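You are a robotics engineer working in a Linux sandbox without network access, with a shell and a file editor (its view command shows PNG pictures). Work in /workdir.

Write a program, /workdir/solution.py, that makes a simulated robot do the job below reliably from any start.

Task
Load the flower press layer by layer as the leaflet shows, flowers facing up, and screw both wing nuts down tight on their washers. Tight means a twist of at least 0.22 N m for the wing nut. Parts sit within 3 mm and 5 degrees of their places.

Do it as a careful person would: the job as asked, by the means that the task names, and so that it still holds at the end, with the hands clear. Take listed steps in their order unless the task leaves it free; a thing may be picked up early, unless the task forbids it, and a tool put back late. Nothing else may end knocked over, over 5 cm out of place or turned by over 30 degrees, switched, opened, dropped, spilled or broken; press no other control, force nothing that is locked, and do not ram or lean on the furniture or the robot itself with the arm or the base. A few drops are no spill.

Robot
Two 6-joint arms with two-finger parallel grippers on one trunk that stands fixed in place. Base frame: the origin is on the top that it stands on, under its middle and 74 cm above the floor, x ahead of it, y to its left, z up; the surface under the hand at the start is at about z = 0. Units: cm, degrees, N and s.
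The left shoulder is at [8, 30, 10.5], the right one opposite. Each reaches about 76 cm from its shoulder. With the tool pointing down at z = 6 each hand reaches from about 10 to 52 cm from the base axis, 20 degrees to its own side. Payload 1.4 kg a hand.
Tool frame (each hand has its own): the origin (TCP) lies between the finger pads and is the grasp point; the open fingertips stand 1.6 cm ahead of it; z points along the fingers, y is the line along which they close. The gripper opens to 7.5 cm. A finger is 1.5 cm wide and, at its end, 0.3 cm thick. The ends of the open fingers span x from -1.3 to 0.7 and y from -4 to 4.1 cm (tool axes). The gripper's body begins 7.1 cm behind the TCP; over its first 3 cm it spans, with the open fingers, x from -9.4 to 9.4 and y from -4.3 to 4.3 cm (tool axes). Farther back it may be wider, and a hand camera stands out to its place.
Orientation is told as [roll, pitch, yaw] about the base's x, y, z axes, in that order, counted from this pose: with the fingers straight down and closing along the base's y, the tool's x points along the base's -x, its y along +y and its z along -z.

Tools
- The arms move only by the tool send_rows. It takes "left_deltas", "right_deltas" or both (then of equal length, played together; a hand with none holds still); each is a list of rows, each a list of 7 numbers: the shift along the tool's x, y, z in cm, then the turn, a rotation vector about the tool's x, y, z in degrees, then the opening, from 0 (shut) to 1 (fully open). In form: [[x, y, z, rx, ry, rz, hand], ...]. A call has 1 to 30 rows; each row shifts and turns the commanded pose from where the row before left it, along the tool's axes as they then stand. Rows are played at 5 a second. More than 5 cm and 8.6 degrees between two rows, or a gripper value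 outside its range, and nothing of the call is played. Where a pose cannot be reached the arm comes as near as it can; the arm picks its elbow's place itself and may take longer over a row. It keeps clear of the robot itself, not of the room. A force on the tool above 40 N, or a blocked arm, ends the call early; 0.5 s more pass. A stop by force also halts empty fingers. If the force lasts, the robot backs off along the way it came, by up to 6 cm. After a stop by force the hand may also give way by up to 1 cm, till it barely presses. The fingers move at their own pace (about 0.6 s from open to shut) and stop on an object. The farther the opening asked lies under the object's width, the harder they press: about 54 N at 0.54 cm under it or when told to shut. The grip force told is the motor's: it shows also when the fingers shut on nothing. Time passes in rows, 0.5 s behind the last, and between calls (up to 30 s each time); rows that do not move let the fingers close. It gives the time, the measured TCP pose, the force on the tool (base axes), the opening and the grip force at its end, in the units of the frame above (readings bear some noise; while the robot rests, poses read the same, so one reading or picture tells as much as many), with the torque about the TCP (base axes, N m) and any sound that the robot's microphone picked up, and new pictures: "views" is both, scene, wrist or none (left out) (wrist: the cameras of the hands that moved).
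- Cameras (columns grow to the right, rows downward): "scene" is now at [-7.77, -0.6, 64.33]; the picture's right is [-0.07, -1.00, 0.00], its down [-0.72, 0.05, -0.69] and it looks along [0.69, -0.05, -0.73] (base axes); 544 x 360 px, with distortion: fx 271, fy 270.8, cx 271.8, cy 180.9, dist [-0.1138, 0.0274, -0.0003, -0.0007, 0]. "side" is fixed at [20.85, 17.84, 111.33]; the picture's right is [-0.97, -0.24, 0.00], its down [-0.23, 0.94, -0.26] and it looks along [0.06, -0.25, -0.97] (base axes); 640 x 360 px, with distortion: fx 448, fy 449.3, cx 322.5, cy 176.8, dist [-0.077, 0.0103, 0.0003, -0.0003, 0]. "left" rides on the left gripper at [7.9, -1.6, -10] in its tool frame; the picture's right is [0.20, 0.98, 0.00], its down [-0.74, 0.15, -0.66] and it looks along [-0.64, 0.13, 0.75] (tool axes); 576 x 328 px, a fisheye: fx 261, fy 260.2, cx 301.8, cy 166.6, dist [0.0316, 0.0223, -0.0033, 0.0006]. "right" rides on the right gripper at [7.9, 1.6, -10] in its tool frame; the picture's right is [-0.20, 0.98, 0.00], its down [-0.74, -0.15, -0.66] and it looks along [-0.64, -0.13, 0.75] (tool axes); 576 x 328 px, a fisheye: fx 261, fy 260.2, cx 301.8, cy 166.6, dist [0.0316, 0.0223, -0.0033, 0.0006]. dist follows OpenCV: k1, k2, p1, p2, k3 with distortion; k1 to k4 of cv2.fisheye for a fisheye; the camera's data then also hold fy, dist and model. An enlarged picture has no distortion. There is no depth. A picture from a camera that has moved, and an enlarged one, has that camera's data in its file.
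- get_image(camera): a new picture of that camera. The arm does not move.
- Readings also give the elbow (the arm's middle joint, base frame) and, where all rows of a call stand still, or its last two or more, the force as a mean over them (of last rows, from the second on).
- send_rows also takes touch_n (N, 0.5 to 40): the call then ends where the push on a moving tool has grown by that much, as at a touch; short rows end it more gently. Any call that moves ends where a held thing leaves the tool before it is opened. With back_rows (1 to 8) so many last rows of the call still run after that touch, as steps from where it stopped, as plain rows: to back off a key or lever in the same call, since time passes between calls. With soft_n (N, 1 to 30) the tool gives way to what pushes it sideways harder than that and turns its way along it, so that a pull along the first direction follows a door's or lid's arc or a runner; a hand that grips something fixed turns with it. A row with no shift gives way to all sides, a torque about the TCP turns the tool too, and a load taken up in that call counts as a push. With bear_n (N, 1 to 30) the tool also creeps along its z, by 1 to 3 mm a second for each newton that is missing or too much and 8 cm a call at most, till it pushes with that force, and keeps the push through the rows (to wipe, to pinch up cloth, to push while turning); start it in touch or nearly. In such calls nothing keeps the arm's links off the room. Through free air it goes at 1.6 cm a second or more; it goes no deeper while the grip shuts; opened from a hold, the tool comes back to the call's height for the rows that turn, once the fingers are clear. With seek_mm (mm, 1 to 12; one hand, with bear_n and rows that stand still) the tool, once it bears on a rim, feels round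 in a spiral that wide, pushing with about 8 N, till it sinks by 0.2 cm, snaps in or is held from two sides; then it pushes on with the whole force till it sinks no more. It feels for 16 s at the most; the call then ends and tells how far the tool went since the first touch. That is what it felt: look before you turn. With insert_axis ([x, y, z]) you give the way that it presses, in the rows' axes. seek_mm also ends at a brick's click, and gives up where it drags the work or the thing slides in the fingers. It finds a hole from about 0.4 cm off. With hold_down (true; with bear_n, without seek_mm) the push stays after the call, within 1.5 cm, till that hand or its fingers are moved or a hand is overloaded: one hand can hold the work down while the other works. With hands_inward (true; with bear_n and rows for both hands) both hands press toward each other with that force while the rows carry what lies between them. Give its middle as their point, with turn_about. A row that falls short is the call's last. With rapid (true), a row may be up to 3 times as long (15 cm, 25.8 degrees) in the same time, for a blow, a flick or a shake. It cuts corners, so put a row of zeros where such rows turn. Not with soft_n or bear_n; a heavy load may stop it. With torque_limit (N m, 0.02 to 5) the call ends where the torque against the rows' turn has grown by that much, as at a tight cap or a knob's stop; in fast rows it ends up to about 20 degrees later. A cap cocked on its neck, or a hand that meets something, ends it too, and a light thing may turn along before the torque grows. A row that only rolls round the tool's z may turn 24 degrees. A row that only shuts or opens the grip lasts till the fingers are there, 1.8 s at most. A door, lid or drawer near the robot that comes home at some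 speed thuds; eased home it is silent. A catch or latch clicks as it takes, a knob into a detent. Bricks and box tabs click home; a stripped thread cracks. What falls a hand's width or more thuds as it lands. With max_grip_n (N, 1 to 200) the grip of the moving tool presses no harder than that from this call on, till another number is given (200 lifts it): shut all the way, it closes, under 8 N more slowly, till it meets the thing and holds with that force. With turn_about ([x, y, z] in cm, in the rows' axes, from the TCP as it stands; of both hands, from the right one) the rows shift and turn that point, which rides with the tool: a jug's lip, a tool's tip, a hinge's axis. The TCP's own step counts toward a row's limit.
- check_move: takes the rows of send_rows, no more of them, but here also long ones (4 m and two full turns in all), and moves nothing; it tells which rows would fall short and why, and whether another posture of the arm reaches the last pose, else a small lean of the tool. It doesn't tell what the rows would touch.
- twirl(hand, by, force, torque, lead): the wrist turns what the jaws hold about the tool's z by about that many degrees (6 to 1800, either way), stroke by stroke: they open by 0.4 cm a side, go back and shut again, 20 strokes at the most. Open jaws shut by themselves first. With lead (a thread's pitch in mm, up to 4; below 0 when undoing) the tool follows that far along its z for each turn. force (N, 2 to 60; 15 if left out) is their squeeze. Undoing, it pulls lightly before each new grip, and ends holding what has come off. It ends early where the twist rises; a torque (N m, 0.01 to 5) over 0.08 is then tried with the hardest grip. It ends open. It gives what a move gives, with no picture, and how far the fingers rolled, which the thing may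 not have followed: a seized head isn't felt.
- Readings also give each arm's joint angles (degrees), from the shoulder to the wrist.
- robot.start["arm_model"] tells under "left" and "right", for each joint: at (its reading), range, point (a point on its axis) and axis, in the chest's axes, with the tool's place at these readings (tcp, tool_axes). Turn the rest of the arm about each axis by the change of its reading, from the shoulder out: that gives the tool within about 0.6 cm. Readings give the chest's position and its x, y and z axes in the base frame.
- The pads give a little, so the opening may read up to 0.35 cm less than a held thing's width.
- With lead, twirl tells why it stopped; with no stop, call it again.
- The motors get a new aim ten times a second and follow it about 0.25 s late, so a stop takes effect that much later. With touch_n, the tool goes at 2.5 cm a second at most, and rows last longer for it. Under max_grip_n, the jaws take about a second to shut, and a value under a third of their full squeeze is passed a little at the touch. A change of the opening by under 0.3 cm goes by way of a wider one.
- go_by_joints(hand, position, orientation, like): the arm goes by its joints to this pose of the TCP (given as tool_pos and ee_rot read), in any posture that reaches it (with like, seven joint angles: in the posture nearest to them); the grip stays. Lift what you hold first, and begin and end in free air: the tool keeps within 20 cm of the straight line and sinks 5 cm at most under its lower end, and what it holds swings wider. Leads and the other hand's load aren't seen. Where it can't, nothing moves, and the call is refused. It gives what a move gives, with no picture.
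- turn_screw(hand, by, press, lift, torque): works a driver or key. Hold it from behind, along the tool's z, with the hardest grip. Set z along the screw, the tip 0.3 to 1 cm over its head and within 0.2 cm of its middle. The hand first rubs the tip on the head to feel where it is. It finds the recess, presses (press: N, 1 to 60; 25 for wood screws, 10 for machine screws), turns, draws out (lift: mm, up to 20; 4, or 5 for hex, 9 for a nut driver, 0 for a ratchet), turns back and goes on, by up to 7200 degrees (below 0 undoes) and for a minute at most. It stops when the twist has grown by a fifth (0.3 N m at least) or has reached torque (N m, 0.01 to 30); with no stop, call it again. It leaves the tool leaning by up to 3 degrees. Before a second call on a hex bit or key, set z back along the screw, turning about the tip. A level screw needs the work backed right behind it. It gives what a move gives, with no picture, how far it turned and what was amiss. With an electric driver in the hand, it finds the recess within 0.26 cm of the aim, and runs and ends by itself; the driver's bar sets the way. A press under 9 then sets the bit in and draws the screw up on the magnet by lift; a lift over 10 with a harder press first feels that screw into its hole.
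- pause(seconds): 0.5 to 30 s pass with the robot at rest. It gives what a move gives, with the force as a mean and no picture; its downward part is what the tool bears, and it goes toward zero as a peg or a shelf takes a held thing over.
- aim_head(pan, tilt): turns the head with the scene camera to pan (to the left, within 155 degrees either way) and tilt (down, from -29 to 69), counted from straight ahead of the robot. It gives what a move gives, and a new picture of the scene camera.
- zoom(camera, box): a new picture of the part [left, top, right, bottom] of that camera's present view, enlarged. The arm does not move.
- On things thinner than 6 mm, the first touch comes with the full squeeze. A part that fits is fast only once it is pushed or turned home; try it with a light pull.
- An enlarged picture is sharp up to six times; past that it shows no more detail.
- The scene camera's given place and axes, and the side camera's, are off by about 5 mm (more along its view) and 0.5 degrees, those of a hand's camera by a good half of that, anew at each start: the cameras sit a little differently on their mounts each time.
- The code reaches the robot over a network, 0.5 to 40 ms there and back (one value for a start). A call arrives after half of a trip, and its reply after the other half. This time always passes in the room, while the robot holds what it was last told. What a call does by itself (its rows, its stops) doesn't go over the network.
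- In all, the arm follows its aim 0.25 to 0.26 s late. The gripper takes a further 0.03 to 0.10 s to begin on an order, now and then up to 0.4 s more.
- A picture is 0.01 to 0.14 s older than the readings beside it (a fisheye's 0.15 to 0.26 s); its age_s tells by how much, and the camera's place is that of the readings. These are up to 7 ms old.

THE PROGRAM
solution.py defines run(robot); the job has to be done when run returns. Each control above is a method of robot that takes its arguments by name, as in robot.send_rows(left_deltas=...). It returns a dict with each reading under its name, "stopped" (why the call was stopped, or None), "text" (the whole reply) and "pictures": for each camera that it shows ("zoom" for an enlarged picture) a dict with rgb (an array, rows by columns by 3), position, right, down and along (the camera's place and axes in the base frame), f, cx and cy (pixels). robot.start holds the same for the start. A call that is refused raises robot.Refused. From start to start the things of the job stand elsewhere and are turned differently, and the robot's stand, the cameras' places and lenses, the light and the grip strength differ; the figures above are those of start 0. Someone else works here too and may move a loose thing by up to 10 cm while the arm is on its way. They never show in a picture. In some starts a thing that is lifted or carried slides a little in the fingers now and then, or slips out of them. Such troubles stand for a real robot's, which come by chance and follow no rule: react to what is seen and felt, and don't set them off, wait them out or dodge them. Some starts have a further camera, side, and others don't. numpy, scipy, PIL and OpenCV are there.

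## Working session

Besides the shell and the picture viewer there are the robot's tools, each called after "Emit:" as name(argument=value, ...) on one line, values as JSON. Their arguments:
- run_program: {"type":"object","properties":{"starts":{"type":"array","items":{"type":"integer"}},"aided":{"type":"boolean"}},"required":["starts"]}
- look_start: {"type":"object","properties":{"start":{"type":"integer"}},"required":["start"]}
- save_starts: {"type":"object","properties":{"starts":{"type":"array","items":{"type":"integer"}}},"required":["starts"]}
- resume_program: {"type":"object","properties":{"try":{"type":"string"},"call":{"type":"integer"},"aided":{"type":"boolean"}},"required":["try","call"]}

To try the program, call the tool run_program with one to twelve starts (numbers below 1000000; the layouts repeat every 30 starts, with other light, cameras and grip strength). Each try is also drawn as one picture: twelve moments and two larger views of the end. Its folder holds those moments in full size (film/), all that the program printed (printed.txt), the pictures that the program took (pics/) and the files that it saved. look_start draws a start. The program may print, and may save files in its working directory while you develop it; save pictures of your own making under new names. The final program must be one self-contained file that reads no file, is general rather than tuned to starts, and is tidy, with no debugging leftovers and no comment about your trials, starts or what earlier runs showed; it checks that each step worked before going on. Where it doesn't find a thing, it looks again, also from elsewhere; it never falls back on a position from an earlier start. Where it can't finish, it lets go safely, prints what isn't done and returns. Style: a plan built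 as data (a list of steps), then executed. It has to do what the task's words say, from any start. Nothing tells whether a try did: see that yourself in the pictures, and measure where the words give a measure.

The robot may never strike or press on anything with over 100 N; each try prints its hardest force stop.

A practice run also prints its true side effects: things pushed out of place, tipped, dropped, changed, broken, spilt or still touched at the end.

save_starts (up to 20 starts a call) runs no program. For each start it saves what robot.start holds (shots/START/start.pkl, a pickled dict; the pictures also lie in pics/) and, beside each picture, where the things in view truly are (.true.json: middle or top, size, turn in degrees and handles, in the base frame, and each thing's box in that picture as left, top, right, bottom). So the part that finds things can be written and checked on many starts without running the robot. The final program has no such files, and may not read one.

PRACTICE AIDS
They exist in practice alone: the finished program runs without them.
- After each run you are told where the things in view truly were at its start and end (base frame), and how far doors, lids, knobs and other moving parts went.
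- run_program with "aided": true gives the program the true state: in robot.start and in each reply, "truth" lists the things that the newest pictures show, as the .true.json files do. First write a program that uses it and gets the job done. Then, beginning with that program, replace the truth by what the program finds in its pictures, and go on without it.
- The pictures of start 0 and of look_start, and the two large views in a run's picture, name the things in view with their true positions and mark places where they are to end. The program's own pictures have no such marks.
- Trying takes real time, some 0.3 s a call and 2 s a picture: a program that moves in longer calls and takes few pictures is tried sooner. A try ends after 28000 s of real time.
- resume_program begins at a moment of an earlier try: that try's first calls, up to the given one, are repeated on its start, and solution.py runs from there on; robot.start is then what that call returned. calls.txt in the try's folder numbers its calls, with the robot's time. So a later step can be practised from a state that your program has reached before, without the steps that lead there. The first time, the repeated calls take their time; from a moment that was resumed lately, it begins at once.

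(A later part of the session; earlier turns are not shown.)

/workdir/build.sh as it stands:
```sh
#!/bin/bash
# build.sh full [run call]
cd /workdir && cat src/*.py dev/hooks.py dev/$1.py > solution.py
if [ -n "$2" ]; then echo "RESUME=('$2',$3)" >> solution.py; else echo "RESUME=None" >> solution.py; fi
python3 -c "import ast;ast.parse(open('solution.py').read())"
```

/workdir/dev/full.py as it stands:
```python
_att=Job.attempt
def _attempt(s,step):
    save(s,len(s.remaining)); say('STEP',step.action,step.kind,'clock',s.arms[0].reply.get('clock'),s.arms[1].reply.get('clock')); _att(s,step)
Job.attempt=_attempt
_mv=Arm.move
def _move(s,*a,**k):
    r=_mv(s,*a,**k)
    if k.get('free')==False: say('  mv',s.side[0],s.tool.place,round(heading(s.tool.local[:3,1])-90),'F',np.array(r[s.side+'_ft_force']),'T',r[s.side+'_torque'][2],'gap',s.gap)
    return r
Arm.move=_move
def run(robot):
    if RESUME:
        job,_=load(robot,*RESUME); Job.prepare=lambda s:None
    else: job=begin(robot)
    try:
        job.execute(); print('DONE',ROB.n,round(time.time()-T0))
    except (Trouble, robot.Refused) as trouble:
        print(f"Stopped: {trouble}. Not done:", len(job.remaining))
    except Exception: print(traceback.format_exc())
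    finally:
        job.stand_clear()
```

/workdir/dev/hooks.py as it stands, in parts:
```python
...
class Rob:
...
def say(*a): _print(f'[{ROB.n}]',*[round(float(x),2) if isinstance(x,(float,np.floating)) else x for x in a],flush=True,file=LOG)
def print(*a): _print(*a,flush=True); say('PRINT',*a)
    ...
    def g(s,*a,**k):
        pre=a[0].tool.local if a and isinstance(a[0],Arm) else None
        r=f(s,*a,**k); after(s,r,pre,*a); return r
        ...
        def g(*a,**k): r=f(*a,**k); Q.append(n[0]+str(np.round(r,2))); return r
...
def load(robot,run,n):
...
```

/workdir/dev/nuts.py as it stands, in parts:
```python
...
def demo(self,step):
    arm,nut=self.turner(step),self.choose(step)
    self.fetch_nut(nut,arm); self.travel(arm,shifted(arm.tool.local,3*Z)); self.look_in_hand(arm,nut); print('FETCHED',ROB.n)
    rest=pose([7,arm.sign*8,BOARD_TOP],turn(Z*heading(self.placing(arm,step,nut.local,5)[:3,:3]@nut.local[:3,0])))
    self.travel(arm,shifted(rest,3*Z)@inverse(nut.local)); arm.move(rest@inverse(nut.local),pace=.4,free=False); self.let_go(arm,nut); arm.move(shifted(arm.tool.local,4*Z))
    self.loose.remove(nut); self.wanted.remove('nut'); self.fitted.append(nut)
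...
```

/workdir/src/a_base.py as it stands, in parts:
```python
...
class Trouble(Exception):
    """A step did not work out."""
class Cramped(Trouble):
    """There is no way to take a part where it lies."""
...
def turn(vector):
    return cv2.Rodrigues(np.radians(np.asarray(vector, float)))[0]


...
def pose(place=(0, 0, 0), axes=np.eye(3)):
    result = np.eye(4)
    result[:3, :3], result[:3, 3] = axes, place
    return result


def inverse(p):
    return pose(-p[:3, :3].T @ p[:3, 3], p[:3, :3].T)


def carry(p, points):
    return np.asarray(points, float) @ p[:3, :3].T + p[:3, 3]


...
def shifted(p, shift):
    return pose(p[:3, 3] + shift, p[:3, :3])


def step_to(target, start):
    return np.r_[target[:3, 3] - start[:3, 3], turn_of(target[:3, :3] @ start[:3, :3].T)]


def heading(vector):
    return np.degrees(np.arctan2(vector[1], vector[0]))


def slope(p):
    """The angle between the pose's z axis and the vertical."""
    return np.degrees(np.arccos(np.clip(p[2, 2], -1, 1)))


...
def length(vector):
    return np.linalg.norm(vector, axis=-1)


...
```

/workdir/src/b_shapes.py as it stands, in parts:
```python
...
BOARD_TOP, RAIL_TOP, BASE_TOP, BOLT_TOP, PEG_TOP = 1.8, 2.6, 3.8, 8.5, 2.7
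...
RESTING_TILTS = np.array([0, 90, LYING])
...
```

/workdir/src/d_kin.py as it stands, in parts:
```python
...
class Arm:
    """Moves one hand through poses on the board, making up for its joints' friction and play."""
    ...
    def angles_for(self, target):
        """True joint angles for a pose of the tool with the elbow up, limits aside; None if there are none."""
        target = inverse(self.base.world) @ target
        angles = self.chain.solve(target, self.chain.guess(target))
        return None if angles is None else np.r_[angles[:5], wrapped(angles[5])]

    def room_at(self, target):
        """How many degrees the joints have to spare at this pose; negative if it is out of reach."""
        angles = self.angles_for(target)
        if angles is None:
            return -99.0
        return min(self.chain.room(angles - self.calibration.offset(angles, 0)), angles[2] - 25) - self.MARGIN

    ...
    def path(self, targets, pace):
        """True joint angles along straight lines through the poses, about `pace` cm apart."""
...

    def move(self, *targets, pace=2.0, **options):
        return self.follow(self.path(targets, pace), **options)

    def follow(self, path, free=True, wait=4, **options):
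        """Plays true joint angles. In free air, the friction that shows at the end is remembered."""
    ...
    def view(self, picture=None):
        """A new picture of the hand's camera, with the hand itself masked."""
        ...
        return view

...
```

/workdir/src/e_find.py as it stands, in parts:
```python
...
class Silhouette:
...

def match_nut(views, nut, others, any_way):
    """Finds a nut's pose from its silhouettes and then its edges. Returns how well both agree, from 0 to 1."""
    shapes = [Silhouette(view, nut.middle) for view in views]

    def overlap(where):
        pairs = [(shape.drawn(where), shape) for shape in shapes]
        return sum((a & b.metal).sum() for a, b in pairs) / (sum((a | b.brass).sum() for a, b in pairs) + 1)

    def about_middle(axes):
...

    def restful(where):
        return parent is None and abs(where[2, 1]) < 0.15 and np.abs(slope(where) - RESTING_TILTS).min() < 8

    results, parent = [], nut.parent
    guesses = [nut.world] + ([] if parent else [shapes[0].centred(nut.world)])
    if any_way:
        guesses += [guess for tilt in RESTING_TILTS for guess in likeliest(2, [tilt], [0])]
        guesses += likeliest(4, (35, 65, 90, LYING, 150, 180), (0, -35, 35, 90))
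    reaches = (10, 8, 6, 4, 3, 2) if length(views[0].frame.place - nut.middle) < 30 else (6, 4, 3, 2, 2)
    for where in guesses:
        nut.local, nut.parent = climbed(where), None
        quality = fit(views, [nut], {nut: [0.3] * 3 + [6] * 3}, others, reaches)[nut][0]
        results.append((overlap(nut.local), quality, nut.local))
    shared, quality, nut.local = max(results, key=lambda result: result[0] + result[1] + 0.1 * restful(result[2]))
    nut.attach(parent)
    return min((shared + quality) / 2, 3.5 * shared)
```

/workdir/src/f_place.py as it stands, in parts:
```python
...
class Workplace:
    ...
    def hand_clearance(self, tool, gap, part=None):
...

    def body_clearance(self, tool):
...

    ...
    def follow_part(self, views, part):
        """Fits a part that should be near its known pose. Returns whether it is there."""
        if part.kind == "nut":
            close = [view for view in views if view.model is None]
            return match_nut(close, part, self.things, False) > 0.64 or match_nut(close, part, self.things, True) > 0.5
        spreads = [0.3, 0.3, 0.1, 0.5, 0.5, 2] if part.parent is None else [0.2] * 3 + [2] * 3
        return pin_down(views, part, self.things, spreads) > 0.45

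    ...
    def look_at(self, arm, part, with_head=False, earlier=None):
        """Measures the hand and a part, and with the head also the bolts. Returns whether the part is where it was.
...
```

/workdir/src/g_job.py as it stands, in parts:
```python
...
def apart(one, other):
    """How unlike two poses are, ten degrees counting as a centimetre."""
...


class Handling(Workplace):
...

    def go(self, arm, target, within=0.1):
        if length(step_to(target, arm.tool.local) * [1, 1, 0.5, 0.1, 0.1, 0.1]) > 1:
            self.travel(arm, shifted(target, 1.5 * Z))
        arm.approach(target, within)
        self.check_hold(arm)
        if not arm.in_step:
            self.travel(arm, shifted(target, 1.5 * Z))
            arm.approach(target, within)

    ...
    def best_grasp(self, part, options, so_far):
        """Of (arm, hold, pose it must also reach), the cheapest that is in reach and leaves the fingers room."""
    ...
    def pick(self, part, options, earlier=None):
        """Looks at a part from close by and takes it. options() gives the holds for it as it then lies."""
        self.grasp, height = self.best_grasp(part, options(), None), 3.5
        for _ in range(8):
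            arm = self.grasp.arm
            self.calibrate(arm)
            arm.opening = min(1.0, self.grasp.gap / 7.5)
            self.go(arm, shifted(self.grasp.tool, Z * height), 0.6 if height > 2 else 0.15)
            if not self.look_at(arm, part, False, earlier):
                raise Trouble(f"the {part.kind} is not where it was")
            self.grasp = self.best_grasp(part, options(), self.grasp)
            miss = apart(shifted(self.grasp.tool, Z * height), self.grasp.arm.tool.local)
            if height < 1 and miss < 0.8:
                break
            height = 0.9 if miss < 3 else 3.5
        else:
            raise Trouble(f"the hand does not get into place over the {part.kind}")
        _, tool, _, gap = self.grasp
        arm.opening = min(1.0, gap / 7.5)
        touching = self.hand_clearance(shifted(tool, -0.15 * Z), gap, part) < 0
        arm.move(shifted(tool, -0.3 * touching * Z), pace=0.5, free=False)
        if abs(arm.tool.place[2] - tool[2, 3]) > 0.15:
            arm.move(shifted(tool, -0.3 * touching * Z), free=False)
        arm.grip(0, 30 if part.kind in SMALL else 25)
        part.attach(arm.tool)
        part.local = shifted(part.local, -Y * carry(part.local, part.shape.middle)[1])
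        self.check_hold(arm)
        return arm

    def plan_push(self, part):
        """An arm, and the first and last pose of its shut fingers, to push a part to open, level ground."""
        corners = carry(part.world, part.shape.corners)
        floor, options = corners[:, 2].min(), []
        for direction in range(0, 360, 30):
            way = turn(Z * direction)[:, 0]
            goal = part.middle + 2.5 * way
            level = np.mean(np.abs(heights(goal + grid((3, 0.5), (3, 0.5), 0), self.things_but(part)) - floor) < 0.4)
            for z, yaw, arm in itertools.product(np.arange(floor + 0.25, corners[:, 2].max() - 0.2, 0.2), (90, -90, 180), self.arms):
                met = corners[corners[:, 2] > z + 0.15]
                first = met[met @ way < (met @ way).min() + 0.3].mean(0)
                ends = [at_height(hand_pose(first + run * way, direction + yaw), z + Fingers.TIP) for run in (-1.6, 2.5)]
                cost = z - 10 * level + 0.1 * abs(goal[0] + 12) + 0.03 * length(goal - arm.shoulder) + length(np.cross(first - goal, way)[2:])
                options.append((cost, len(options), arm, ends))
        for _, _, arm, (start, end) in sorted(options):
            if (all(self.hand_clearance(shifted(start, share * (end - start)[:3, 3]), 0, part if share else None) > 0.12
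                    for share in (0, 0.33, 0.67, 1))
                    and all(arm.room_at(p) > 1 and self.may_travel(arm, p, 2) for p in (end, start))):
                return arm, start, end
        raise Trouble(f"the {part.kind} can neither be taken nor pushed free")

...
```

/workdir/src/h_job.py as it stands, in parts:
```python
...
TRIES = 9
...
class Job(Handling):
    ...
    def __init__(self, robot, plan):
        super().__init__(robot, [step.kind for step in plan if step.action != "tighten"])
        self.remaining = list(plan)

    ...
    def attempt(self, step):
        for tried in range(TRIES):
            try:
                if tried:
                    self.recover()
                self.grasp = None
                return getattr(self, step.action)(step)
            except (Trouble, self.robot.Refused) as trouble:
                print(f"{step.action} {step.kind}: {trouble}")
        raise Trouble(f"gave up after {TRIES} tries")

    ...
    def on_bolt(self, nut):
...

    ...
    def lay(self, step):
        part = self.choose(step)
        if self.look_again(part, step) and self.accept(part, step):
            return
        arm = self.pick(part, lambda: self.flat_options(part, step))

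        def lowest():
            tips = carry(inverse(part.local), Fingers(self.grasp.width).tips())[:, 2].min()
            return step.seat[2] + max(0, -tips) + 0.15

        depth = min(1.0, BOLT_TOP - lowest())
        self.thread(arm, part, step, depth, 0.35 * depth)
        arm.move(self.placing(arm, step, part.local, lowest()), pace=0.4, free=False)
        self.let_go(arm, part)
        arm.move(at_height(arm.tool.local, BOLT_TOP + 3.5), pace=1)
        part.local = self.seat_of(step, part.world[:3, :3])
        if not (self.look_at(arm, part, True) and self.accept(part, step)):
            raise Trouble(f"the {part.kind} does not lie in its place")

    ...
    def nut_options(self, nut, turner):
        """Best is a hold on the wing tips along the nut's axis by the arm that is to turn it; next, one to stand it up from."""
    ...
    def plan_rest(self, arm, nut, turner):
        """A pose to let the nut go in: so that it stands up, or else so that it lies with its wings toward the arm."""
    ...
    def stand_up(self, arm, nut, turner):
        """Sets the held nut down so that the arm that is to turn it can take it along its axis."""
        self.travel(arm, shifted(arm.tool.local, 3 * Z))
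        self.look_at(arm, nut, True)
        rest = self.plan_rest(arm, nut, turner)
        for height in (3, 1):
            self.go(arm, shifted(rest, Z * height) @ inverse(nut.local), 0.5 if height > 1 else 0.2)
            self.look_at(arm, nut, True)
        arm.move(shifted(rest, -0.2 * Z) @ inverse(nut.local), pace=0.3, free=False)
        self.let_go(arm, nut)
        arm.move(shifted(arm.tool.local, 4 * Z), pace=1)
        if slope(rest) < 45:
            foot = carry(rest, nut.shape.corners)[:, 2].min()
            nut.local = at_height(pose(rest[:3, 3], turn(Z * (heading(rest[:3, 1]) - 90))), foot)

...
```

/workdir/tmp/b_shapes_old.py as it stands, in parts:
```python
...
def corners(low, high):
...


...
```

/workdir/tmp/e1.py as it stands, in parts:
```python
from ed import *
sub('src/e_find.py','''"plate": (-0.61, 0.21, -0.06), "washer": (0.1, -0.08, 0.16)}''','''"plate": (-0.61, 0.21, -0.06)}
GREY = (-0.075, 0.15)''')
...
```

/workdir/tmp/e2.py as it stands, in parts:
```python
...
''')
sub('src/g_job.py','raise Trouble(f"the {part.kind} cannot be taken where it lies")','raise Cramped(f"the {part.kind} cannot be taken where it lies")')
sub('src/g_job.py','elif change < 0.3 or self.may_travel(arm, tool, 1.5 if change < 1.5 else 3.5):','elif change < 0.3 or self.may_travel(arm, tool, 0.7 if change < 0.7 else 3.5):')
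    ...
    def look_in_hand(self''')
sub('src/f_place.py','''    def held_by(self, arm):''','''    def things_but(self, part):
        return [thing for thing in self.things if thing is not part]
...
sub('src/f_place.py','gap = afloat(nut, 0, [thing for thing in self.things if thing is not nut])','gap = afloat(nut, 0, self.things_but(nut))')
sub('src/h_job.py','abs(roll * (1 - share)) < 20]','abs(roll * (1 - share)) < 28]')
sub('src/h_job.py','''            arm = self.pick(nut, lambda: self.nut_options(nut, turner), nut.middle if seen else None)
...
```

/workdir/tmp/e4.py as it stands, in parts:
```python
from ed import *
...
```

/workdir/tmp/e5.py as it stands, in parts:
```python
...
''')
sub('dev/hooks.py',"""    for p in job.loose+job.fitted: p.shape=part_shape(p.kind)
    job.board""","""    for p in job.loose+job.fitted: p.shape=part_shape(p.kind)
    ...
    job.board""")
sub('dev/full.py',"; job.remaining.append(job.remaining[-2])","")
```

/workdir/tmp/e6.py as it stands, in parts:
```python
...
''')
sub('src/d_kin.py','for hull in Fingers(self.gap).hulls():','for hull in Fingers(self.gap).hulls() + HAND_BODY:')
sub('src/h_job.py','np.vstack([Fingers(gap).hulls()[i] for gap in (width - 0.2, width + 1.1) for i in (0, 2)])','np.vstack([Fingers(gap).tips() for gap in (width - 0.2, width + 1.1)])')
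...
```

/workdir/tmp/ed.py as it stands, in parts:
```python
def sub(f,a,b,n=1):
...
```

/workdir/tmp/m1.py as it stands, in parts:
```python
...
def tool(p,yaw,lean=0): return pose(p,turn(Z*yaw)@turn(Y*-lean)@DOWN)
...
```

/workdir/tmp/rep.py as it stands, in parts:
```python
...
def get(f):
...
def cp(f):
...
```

View /workdir/runs/034_start19/film.png

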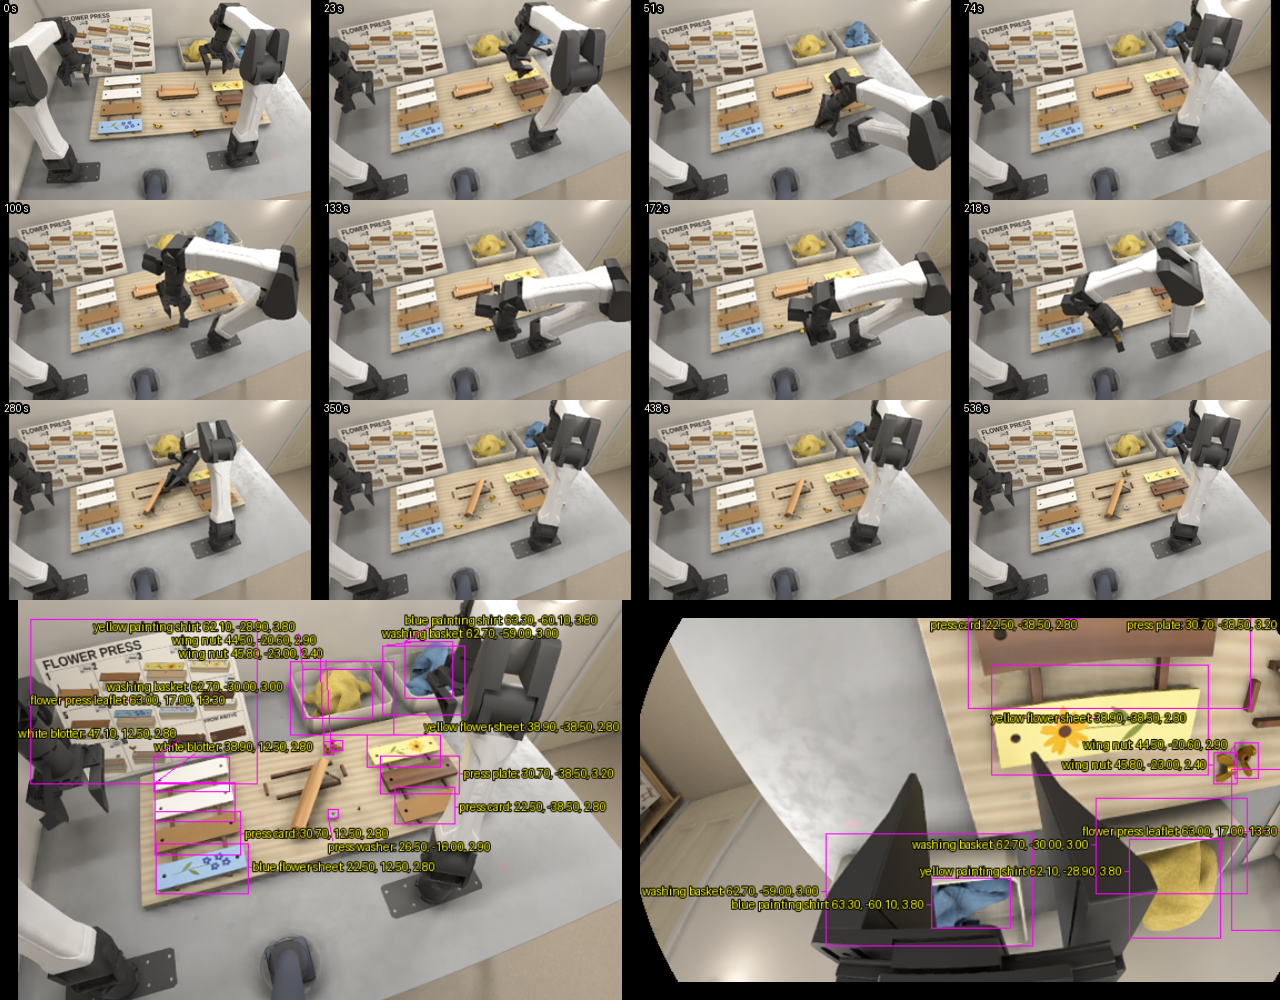

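```bash
cd /workdir; sed -n '157,166p;186,190p' runs/034_start19/calls.txt | tr '\n' ';'; grep "^\[16[0-9]\]\|^\[18[6-9]\]" runs/034_start19/log.txt | cut -c1-200; python3 -c "
import cv2,numpy as np
ims=[cv2.imread(f'runs/034_start19/o{n:04d}_nut.jpg') for n in (147,159,174)]; print([i.shape for i in ims])
ims=[i[:,-1696:] if i.shape[1]>=1696 else np.pad(i,((0,0),(0,1696-i.shape[1]),(0,0))) for i in ims]
m=np.vstack(ims); cv2.imwrite('tmp/a.png',cv2.resize(m,None,fx=.8,fy=.8,interpolation=cv2.INTER_AREA))"
```

```text
157 253.8 s get_image;158 254.0 s zoom;159 254.0 s zoom;160 262.0 s send_rows;161 268.5 s send_rows;162 275.0 s send_rows;163 280.0 s send_rows;164 281.3 s send_rows;165 283.9 s send_rows;166 285.6 s send_rows;186 319.3 s check_move;187 323.6 s send_rows;188 325.4 s send_rows;189 326.1 s go_by_joints;190 330.3 s send_rows;[163] STOPPED send_rows stopped in row 22 (right hand): the force on the tool passed its limit at 40 N (the readings are from after the stop); the commanded pose is now the measured one
[164] grip (np.float64(3.1000000000000028),) 3.08 0.1
[186] rest [-7.    0.    2.54] 80.26 r [-7.81 -0.46  3.9 ] lean 0 j[ 33.  15. 107.  58.  90.   3.]
[187] PRINT demo nut: the right arm did not get through
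[(576, 1696, 3), (576, 1696, 3), (576, 1152, 3)]
```

View /workdir/tmp/a.png

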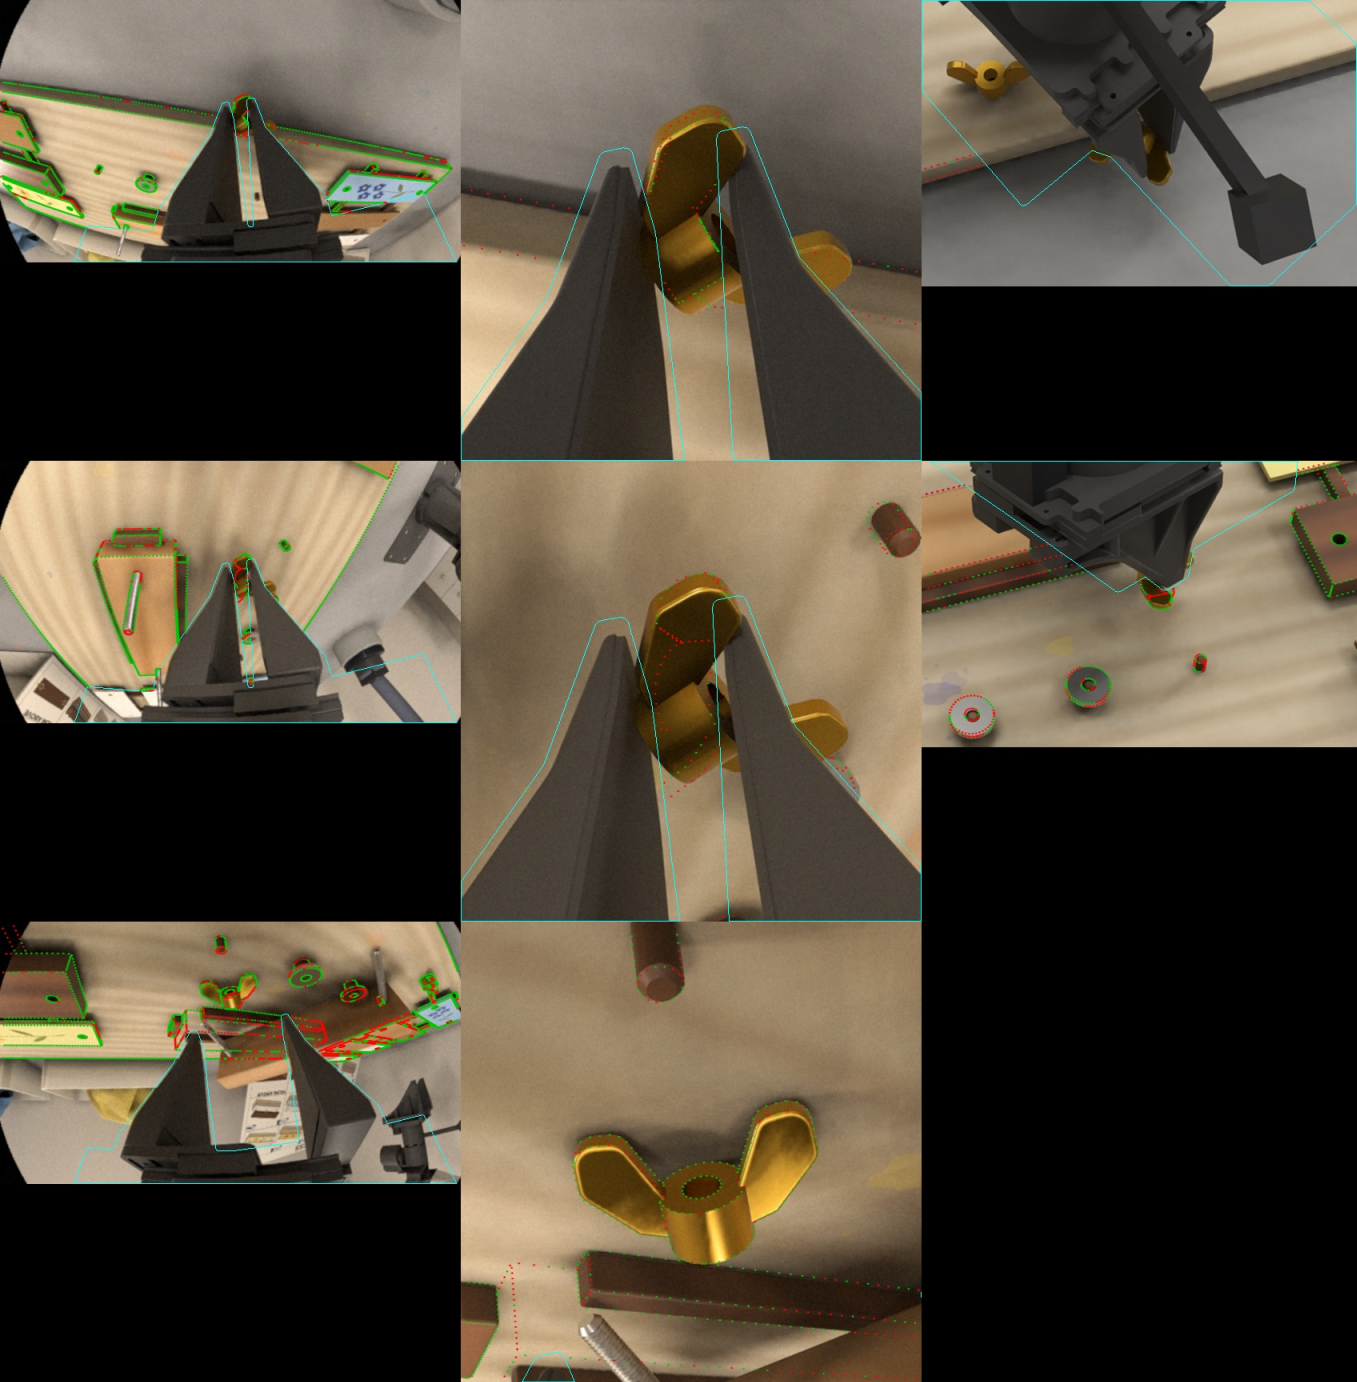

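```bash
cd /workdir/tmp; cat > e3.py <<'E'
from ed import *
# a move into touch must not swing the hand
sub('src/d_kin.py','''    def move(self, *targets, pace=2.0, **options):
        return self.follow(self.path(targets, pace), **options)
''','''    def move(self, *targets, pace=2.0):
        return self.follow(self.path(targets, pace))

    def touch(self, target, pace=2.0, **options):
        """A move that may meet something. It may roll the hand, but not swing it."""
        if slope(inverse(target) @ self.tool.local) > 15 or length(step_to(target, self.tool.local)[:2]) > 5:
            raise Trouble(f"the {self.side} hand is not lined up")
        return self.follow(self.path([target], pace), False, **options)
''')
import re
for f in ('g_job','h_job'):
    p=f'/workdir/src/{f}.py'; s=open(p).read(); out=[]
    for l in s.split('\n'):
        if 'free=False' in l: l=l.replace('arm.move(','arm.touch(').replace(', free=False','')
        out.append(l)
    open(p,'w').write('\n'.join(out))
sub('dev/hooks.py','''_mv=Arm.move''','''_mv=Arm.touch''')
sub('dev/hooks.py','''    if k.get('free')==False: say(''','''    say(''')
sub('dev/hooks.py','Arm.move=_move','Arm.touch=_move')
sub('dev/nuts.py','arm.move(rest@inverse(nut.local),pace=.4,free=False)','arm.touch(rest@inverse(nut.local),pace=.4)')
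sub('dev/nuts.py','[7,arm.sign*8,BOARD_TOP]','[7,step.seat[1],BOARD_TOP]')
sub('src/g_job.py','''    def go(self, arm, target, within=0.1):
''','''    def go(self, arm, target, within=0.1):
        if self.body_clearance(target) < -0.2:
            raise Trouble(f"there is no room for the {arm.side} hand")
''')
# a held nut stays between the pads
sub('src/f_place.py','''            return match_nut(close, part, self.things, False) > 0.64 or match_nut(close, part, self.things, True) > 0.5
''','''            pinched = carry(inverse(part.local), Z)
            for any_way, enough in ((False, 0.64), (True, 0.5)):
                part.local = start
                if match_nut(close, part, self.things, any_way) > enough:
                    if part.parent is None or length(carry(part.local, pinched) - Z) < 1:
                        return True
            return False
''')
sub('src/f_place.py','''            close = [view for view in views if view.model is None]
            pinched = carry(inverse(part.local), Z)
''','''            close = [view for view in views if view.model is None]
            start, pinched = part.local, carry(inverse(part.local), Z)
''')
sub('src/f_place.py','''        """Fits a part that should be near its known pose. Returns whether it is there."""''','''        """Fits a part that should be near its known pose; a held nut stays between the pads. Returns whether it is there."""''')
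sub('src/h_job.py','''        rest = self.plan_rest(arm, nut, turner)
        for height in (3, 1):
            self.go(arm, shifted(rest, Z * height) @ inverse(nut.local), 0.5 if height > 1 else 0.2)
            self.look_at(arm, nut, True)
''','''        rest, planned = self.plan_rest(arm, nut, turner), nut.local
        for height in (3, 1):
            self.go(arm, shifted(rest, Z * height) @ inverse(nut.local), 0.5 if height > 1 else 0.2)
            self.look_at(arm, nut, True)
            if apart(nut.local, planned) > 1.4:
                nut.local = planned
''')
# leaning nuts are pushed first
sub('src/e_find.py','''    def restful(where):
        return parent is None and abs(where[2, 1]) < 0.15 and np.abs(slope(where) - RESTING_TILTS).min() < 8

''','')
sub('src/e_find.py','0.1 * restful(result[2]))','0.1 * (parent is None and unrest(result[2]) < 8))')
sub('src/e_find.py','''def match_nut(''','''def unrest(where):
    """By how many degrees a nut's pose is off those that it can have on level ground."""
    return max(abs(np.degrees(np.arcsin(where[2, 1]))), np.abs(slope(where) - RESTING_TILTS).min())


def match_nut(''')
sub('src/h_job.py','''            try:
                arm = self.pick(''','''            try:
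                if unrest(nut.world) > 17 and self.tried % 2 == 0 and not self.on_bolt(nut):
                    raise Cramped("the nut leans on something")
                arm = self.pick(''')
sub('src/h_job.py','''        for tried in range(TRIES):
            try:
                if tried:''','''        for self.tried in range(TRIES):
            try:
                if self.tried:''')
sub('src/h_job.py','self.remaining = list(plan)','self.remaining, self.tried = list(plan), 0')
sub('src/g_job.py','''            for z, yaw, arm in itertools.product(np.arange(floor + 0.25, corners[:, 2].max() - 0.2, 0.2), (90, -90, 180), self.arms):''','''            for z, yaw, arm in itertools.product(np.arange(floor + 0.25, top - 0.2, 0.1), (90, -90, 180), self.arms):''')
sub('src/g_job.py','floor, options = corners[:, 2].min(), []','floor, top, options = corners[:, 2].min(), corners[:, 2].max(), []')
sub('src/g_job.py','''            if (all(self.hand_clearance(shifted(start, share * (end - start)[:3, 3]), 0, part if share else None) > 0.12
                    for share in (0, 0.33, 0.67, 1))
                    and all(''','''            stations = [shifted(start, share * (end - start)[:3, 3] + 0.15 * Z) for share in (0, 0.33, 0.67, 1)]
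            if (all(self.hand_clearance(p, 0, part if index else None) > 0.17 for index, p in enumerate(stations))
                    and all(''')
E
python3 e3.py; grep -n "touch(\|free=" ../src/*.py | cut -c1-170; cat > n2.py <<'E'
exec(open('/workdir/tmp/g1.py').read())
run='033_start19'
job=cp(f'{run}/cp644.pkl'); n=job.loose[0]; job.may_travel=lambda a,t,m: a.angles_for(t)[2]<158
for w in list(pickle.load(open('n19.pkl','rb')))+[pose([-20.31,-3.5,0]),pose([-20.31,1.7,0]),pose([-20.31,1.7,0],turn(Z*15))]:
    n.local=w; t=time.time(); a,s,e=job.plan_push(n); print(n.middle,a.side,s[:3,3],e[:3,3],heading(s[:3,1])-90,a.angles_for(e),time.time()-t)
    t=time.time()
    try: g=job.best_grasp(n,job.nut_options(n,job.arms[1]),None); print('  grasp',g.arm.side,g.tool[:3,3],180-slope(g.tool),g.width,g.gap,g.arm.angles_for(g.tool),time.time()-t)
    except Trouble as e: print(e)
n.local=pose([-20.31,1.7,0])
for arm,h,there in job.nut_options(n,job.arms[1]):
    if h.width>3.9 and slope(h.tool)>172 and h.cost<9.5 and arm.side=='left': print(round(h.cost,1),arm.side[0],h.tool[:3,3],round(180-slope(h.tool)),round(heading(h.tool[:3,1])-90),round(arm.room_at(h.tool)),round(job.hand_clearance(h.tool,h.width+.9,n),2),arm.angles_for(h.tool))
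E
python3 n2.py
```

```text
../src/d_kin.py:184:    def touch(self, target, pace=2.0, **options):
../src/d_kin.py:190:    def follow(self, path, free=True, wait=4, **options):
../src/g_job.py:194:        arm.touch(shifted(tool, -0.3 * touching * Z), pace=0.5)
../src/g_job.py:196:            arm.touch(shifted(tool, -0.3 * touching * Z))
../src/g_job.py:232:            arm.touch(target, pace=0.5)
../src/g_job.py:251:                arm.touch(shifted(self.grasp.tool, 0.2 * Z), pace=0.5)
../src/h_job.py:150:            arm.touch(self.placing(arm, step, part.local, BOLT_TOP - depth), pace=0.2)
../src/h_job.py:188:        arm.touch(self.placing(arm, step, part.local, lowest()), pace=0.4)
../src/h_job.py:246:        arm.touch(shifted(rest, -0.2 * Z) @ inverse(nut.local), pace=0.3)
../src/h_job.py:316:            arm.touch(self.placing(arm, step, nut.local, BOLT_TOP - 0.7, end), pace=1.4, torque_limit=0.15)
../src/h_job.py:322:            stopped = arm.touch(self.wrench(step, nut.place[2] - 0.2, end), pace=1.5, torque_limit=0.15)["stopped"]
../src/h_job.py:343:                twists.append(arm.touch(self.wrench(step, nut.place[2], yaw))[arm.side + "_torque"][2])
[-20.33  -4.59   1.22] right [-17.83  -2.94   3.57] [-21.38  -4.99   3.57] -59.999999999999986 [ 31.05 -26.71 145.32  61.38  90.    91.37] 0.6745314598083496
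  grasp right [-20.9   -4.99   1.71] 5.0 3.3146654009124137 5.114665400912414 [  65.57  -33.5   153.88   57.19   94.37 -119.04] 0.8255650997161865
[-20.49  -2.89   1.1 ] right [-18.08  -0.81   3.55] [-21.63  -2.86   3.55] -59.999999999999986 [ 38.25 -23.88 143.86  60.02  90.    98.56] 0.8449532985687256
the nut cannot be taken where it lies
[-20.31  -3.5    1.08] right [-20.31   0.03   1.8 ] [-20.31  -4.07   1.8 ] 90.0 [ 55.66 -10.36 139.04  51.32  90.   -34.02] 1.1769733428955078
  grasp right [-20.61  -3.5    2.25] 0.0 3.9399999999999995 5.739999999999999 [  62.62  -25.82  148.     57.82   90.   -117.07] 0.18032503128051758
[-20.31   1.7    1.08] right [-20.31   5.23   1.8 ] [-20.31   1.13   1.8 ] 90.0 [ 62.45  -0.13 129.89  50.24  90.   -27.23] 1.2294073104858398
  grasp right [-20.61   1.7    2.25] 0.0 3.94 5.74 [  69.7   -13.09  140.01   53.08   90.   -109.99] 0.17484188079833984
[-20.31   1.7    1.08] right [-20.81   5.17   1.8 ] [-20.81   1.07   1.8 ] -180.0 [  69.61  -14.26  141.98   52.28   90.   -110.08] 1.4348878860473633
the nut cannot be taken where it lies
7.8 l [-20.25   1.7    2.25] 5 0 14 -0.42 [67.69 45.04 66.29 70.59 85.39 67.29]
8.1 l [-20.55   1.7    2.27] 5 0 14 -0.27 [68.04 44.71 66.8  70.38 85.38 67.64]
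8.4 l [-20.85   1.7    2.3 ] 5 0 14 -0.19 [68.39 44.39 67.3  70.17 85.37 67.99]
9.2 l [-20.2    1.7    2.82] 5 0 12 -0.16 [67.63 44.9  65.23 71.79 85.39 67.23]
7.4 l [-20.31   1.7    2.25] 0 0 16 -0.36 [69.45 42.74 69.23 68.02 90.   69.13]
7.7 l [-20.61   1.7    2.25] 0 0 16 -0.19 [69.81 42.46 69.7  67.82 90.   69.48]
8.0 l [-20.91   1.7    2.25] 0 0 17 -0.13 [70.17 42.19 70.17 67.63 90.   69.85]
8.8 l [-20.31   1.7    2.82] 0 0 15 -0.16 [69.45 42.54 68.27 69.18 90.   69.13]
7.8 l [-20.37   1.7    2.25] 5 0 18 -0.34 [71.29 40.74 71.91 65.7  94.73 70.9 ]
8.1 l [-20.67   1.7    2.22] 5 0 19 -0.2 [71.65 40.52 72.35 65.52 94.74 71.27]
8.4 l [-20.97   1.7    2.2 ] 5 0 19 -0.07 [72.02 40.3  72.77 65.34 94.75 71.63]
9.2 l [-20.42   1.7    2.82] 5 0 17 -0.08 [71.35 40.49 71.03 66.84 94.73 70.96]
7.8 l [-20.37   1.7    2.25] 5 -180 16 0.14 [ 82.6   36.54  80.68  62.09  94.96 -97.75]
8.8 l [-20.67   1.7    2.22] 5 -180 16 0.43 [ 83.    36.48  80.85  62.03  94.96 -97.35]
9.2 l [-20.42   1.7    2.82] 5 -180 16 0.14 [ 82.67  36.23  79.87  63.22  94.96 -97.69]
7.4 l [-20.31   1.7    2.25] 0 -180 14 0.12 [ 80.61  37.03  78.83  64.13  90.   -99.71]
8.4 l [-20.61   1.7    2.25] 0 -180 14 0.39 [ 81.01  36.92  79.02  64.06  90.   -99.32]
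8.8 l [-20.31   1.7    2.82] 0 -180 14 0.12 [ 80.61  36.76  77.95  65.28  90.   -99.71]
7.8 l [-20.25   1.7    2.25] 5 -180 12 0.09 [  78.6    37.86   76.72   66.42   85.11 -101.77]
8.8 l [-20.55   1.7    2.27] 5 -180 12 0.36 [  78.99   37.7    76.93   66.34   85.1  -101.37]
9.2 l [-20.2    1.7    2.82] 5 -180 12 0.08 [  78.53   37.64   75.78   67.6    85.11 -101.83]Traceback (most recent call last):
  File "/workdir/tmp/e3.py", line 21, in <module>
    sub('dev/hooks.py','''_mv=Arm.move''','''_mv=Arm.touch''')
    ~~~^^^^^^^^^^^^^^^^^^^^^^^^^^^^^^^^^^^^^^^^^^^^^^^^^^^^^^^
  File "/workdir/tmp/ed.py", line 2, in sub
    f='/workdir/'+f; s=open(f).read(); assert s.count(a)>=1,(f,a); open(f,'w').write(s.replace(a,b) if n==0 else s.replace(a,b,n))
                                              ^^^^^^^^^^^^^
AssertionError: ('/workdir/dev/hooks.py', '_mv=Arm.move')
```

```bash
cd /workdir/tmp; python3 - <<'E'
s=open('e3.py').read()
s='from ed import *\n'+s[s.index("sub('dev/hooks.py','''_mv=Arm.move'''"):].replace('dev/hooks.py','dev/full.py')
open('e4.py','w').write(s)
E
python3 e4.py && python3 n2.py | head -10; grep barred ../runs/034_start19/log.txt | sed -n 4,20p | sed -E 's/ +/ /g'
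```

```text
[-20.33  -4.59   1.22] right [-17.83  -2.94   3.47] [-21.38  -4.99   3.47] -59.999999999999986 [ 31.05 -26.63 145.52  61.11  90.    91.37] 1.1919894218444824
  grasp right [-20.9   -4.99   1.71] 5.0 3.3146654009124137 5.114665400912414 [  65.57  -33.5   153.88   57.19   94.37 -119.04] 0.6306829452514648
[-20.49  -2.89   1.1 ] right [-18.09  -0.77   3.45] [-21.64  -2.82   3.45] -59.999999999999986 [ 38.39 -23.74 144.02  59.72  90.    98.71] 0.8506810665130615
the nut cannot be taken where it lies
[-20.31  -3.5    1.08] right [-18.55  -3.5    3.4 ] [-22.65  -3.5    3.4 ] 90.0 [ 62.34 -13.7  137.65  56.05  90.   -27.35] 0.62923264503479
  grasp right [-20.61  -3.5    2.25] 0.0 3.9399999999999995 5.739999999999999 [  62.62  -25.82  148.     57.82   90.   -117.07] 0.1781904697418213
[-20.31   1.7    1.08] right [-18.55   1.7    3.4 ] [-22.65   1.7    3.4 ] 90.0 [ 68.01  -2.69 128.39  54.29  90.   -21.67] 0.7048296928405762
  grasp right [-20.61   1.7    2.25] 0.0 3.94 5.74 [  69.7   -13.09  140.01   53.08   90.   -109.99] 0.17746567726135254
[-20.31   1.7    1.08] right [-18.41  -0.82   3.4 ] [-21.96   1.23   3.4 ] 59.99999999999997 [ 60.79  -2.07 127.8   54.26  90.     1.1 ] 1.759516716003418
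the nut cannot be taken where it lies
[42] barred r [-20.85 -2.91 1.8 ] lean 0 j[ 64. -24. 148. 56. 90. -115.]
[43] barred r [-20.85 -2.91 2. ] lean 0 j[ 64. -24. 148. 57. 90. -115.]
[44] barred r [-20.85 -2.91 2.2 ] lean 0 j[ 64. -25. 148. 57. 90. -115.]
[45] barred r [-20.85 -2.91 2.4 ] lean 0 j[ 64. -25. 147. 58. 90. -115.]
[46] barred r [-20.85 -2.91 2.6 ] lean 0 j[ 64. -25. 147. 58. 90. -115.]
[47] barred l [-20.85 -2.91 1.8 ] lean 0 j[ 82. 49. 59. 72. 90. -98.]
[49] barred l [-20.85 -2.91 2. ] lean 0 j[ 82. 49. 59. 72. 90. -98.]
[71] barred r [-20.83 -4.29 1.8 ] lean 0 j[ 62. -28. 150. 58. 90. -118.]
[73] barred r [-20.83 -4.29 2. ] lean 0 j[ 62. -28. 150. 58. 90. -118.]
[75] barred r [-20.83 -4.29 2.2 ] lean 0 j[ 62. -28. 149. 59. 90. -118.]
[77] barred r [-20.83 -4.29 2.4 ] lean 0 j[ 62. -28. 149. 59. 90. -118.]
[78] barred l [-20.83 -0.19 1.8 ] lean 0 j[ 82. 42. 72. 66. 90. -99.]
[81] barred r [-20.83 -4.29 2.6 ] lean 0 j[ 62. -29. 149. 60. 90. -118.]
[83] barred l [-20.83 -4.29 2. ] lean 0 j[ 82. 53. 51. 76. 90. -98.]
[107] barred r [-20.83 -1.71 1.8 ] lean 0 j[ 66. -21. 147. 55. 90. -114.]
[109] barred r [-20.83 -1.71 2. ] lean 0 j[ 66. -21. 146. 55. 90. -114.]
[217] barred r [-15.96 -12.71 3.79] lean 50 j[ 79. -9. 161. 51. 136. -59.]
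```

```bash
cd /workdir; ./build.sh full; python3 -m pyflakes src/*.py 2>/dev/null | head -3; cat src/*.py > tmp/all.py; python3 -m pyflakes tmp/all.py | head; grep -n "touch\b" dev/full.py
```

```text
5:_mv=Arm.touch
10:Arm.touch=_move
python3.13: No module named pyflakes
```

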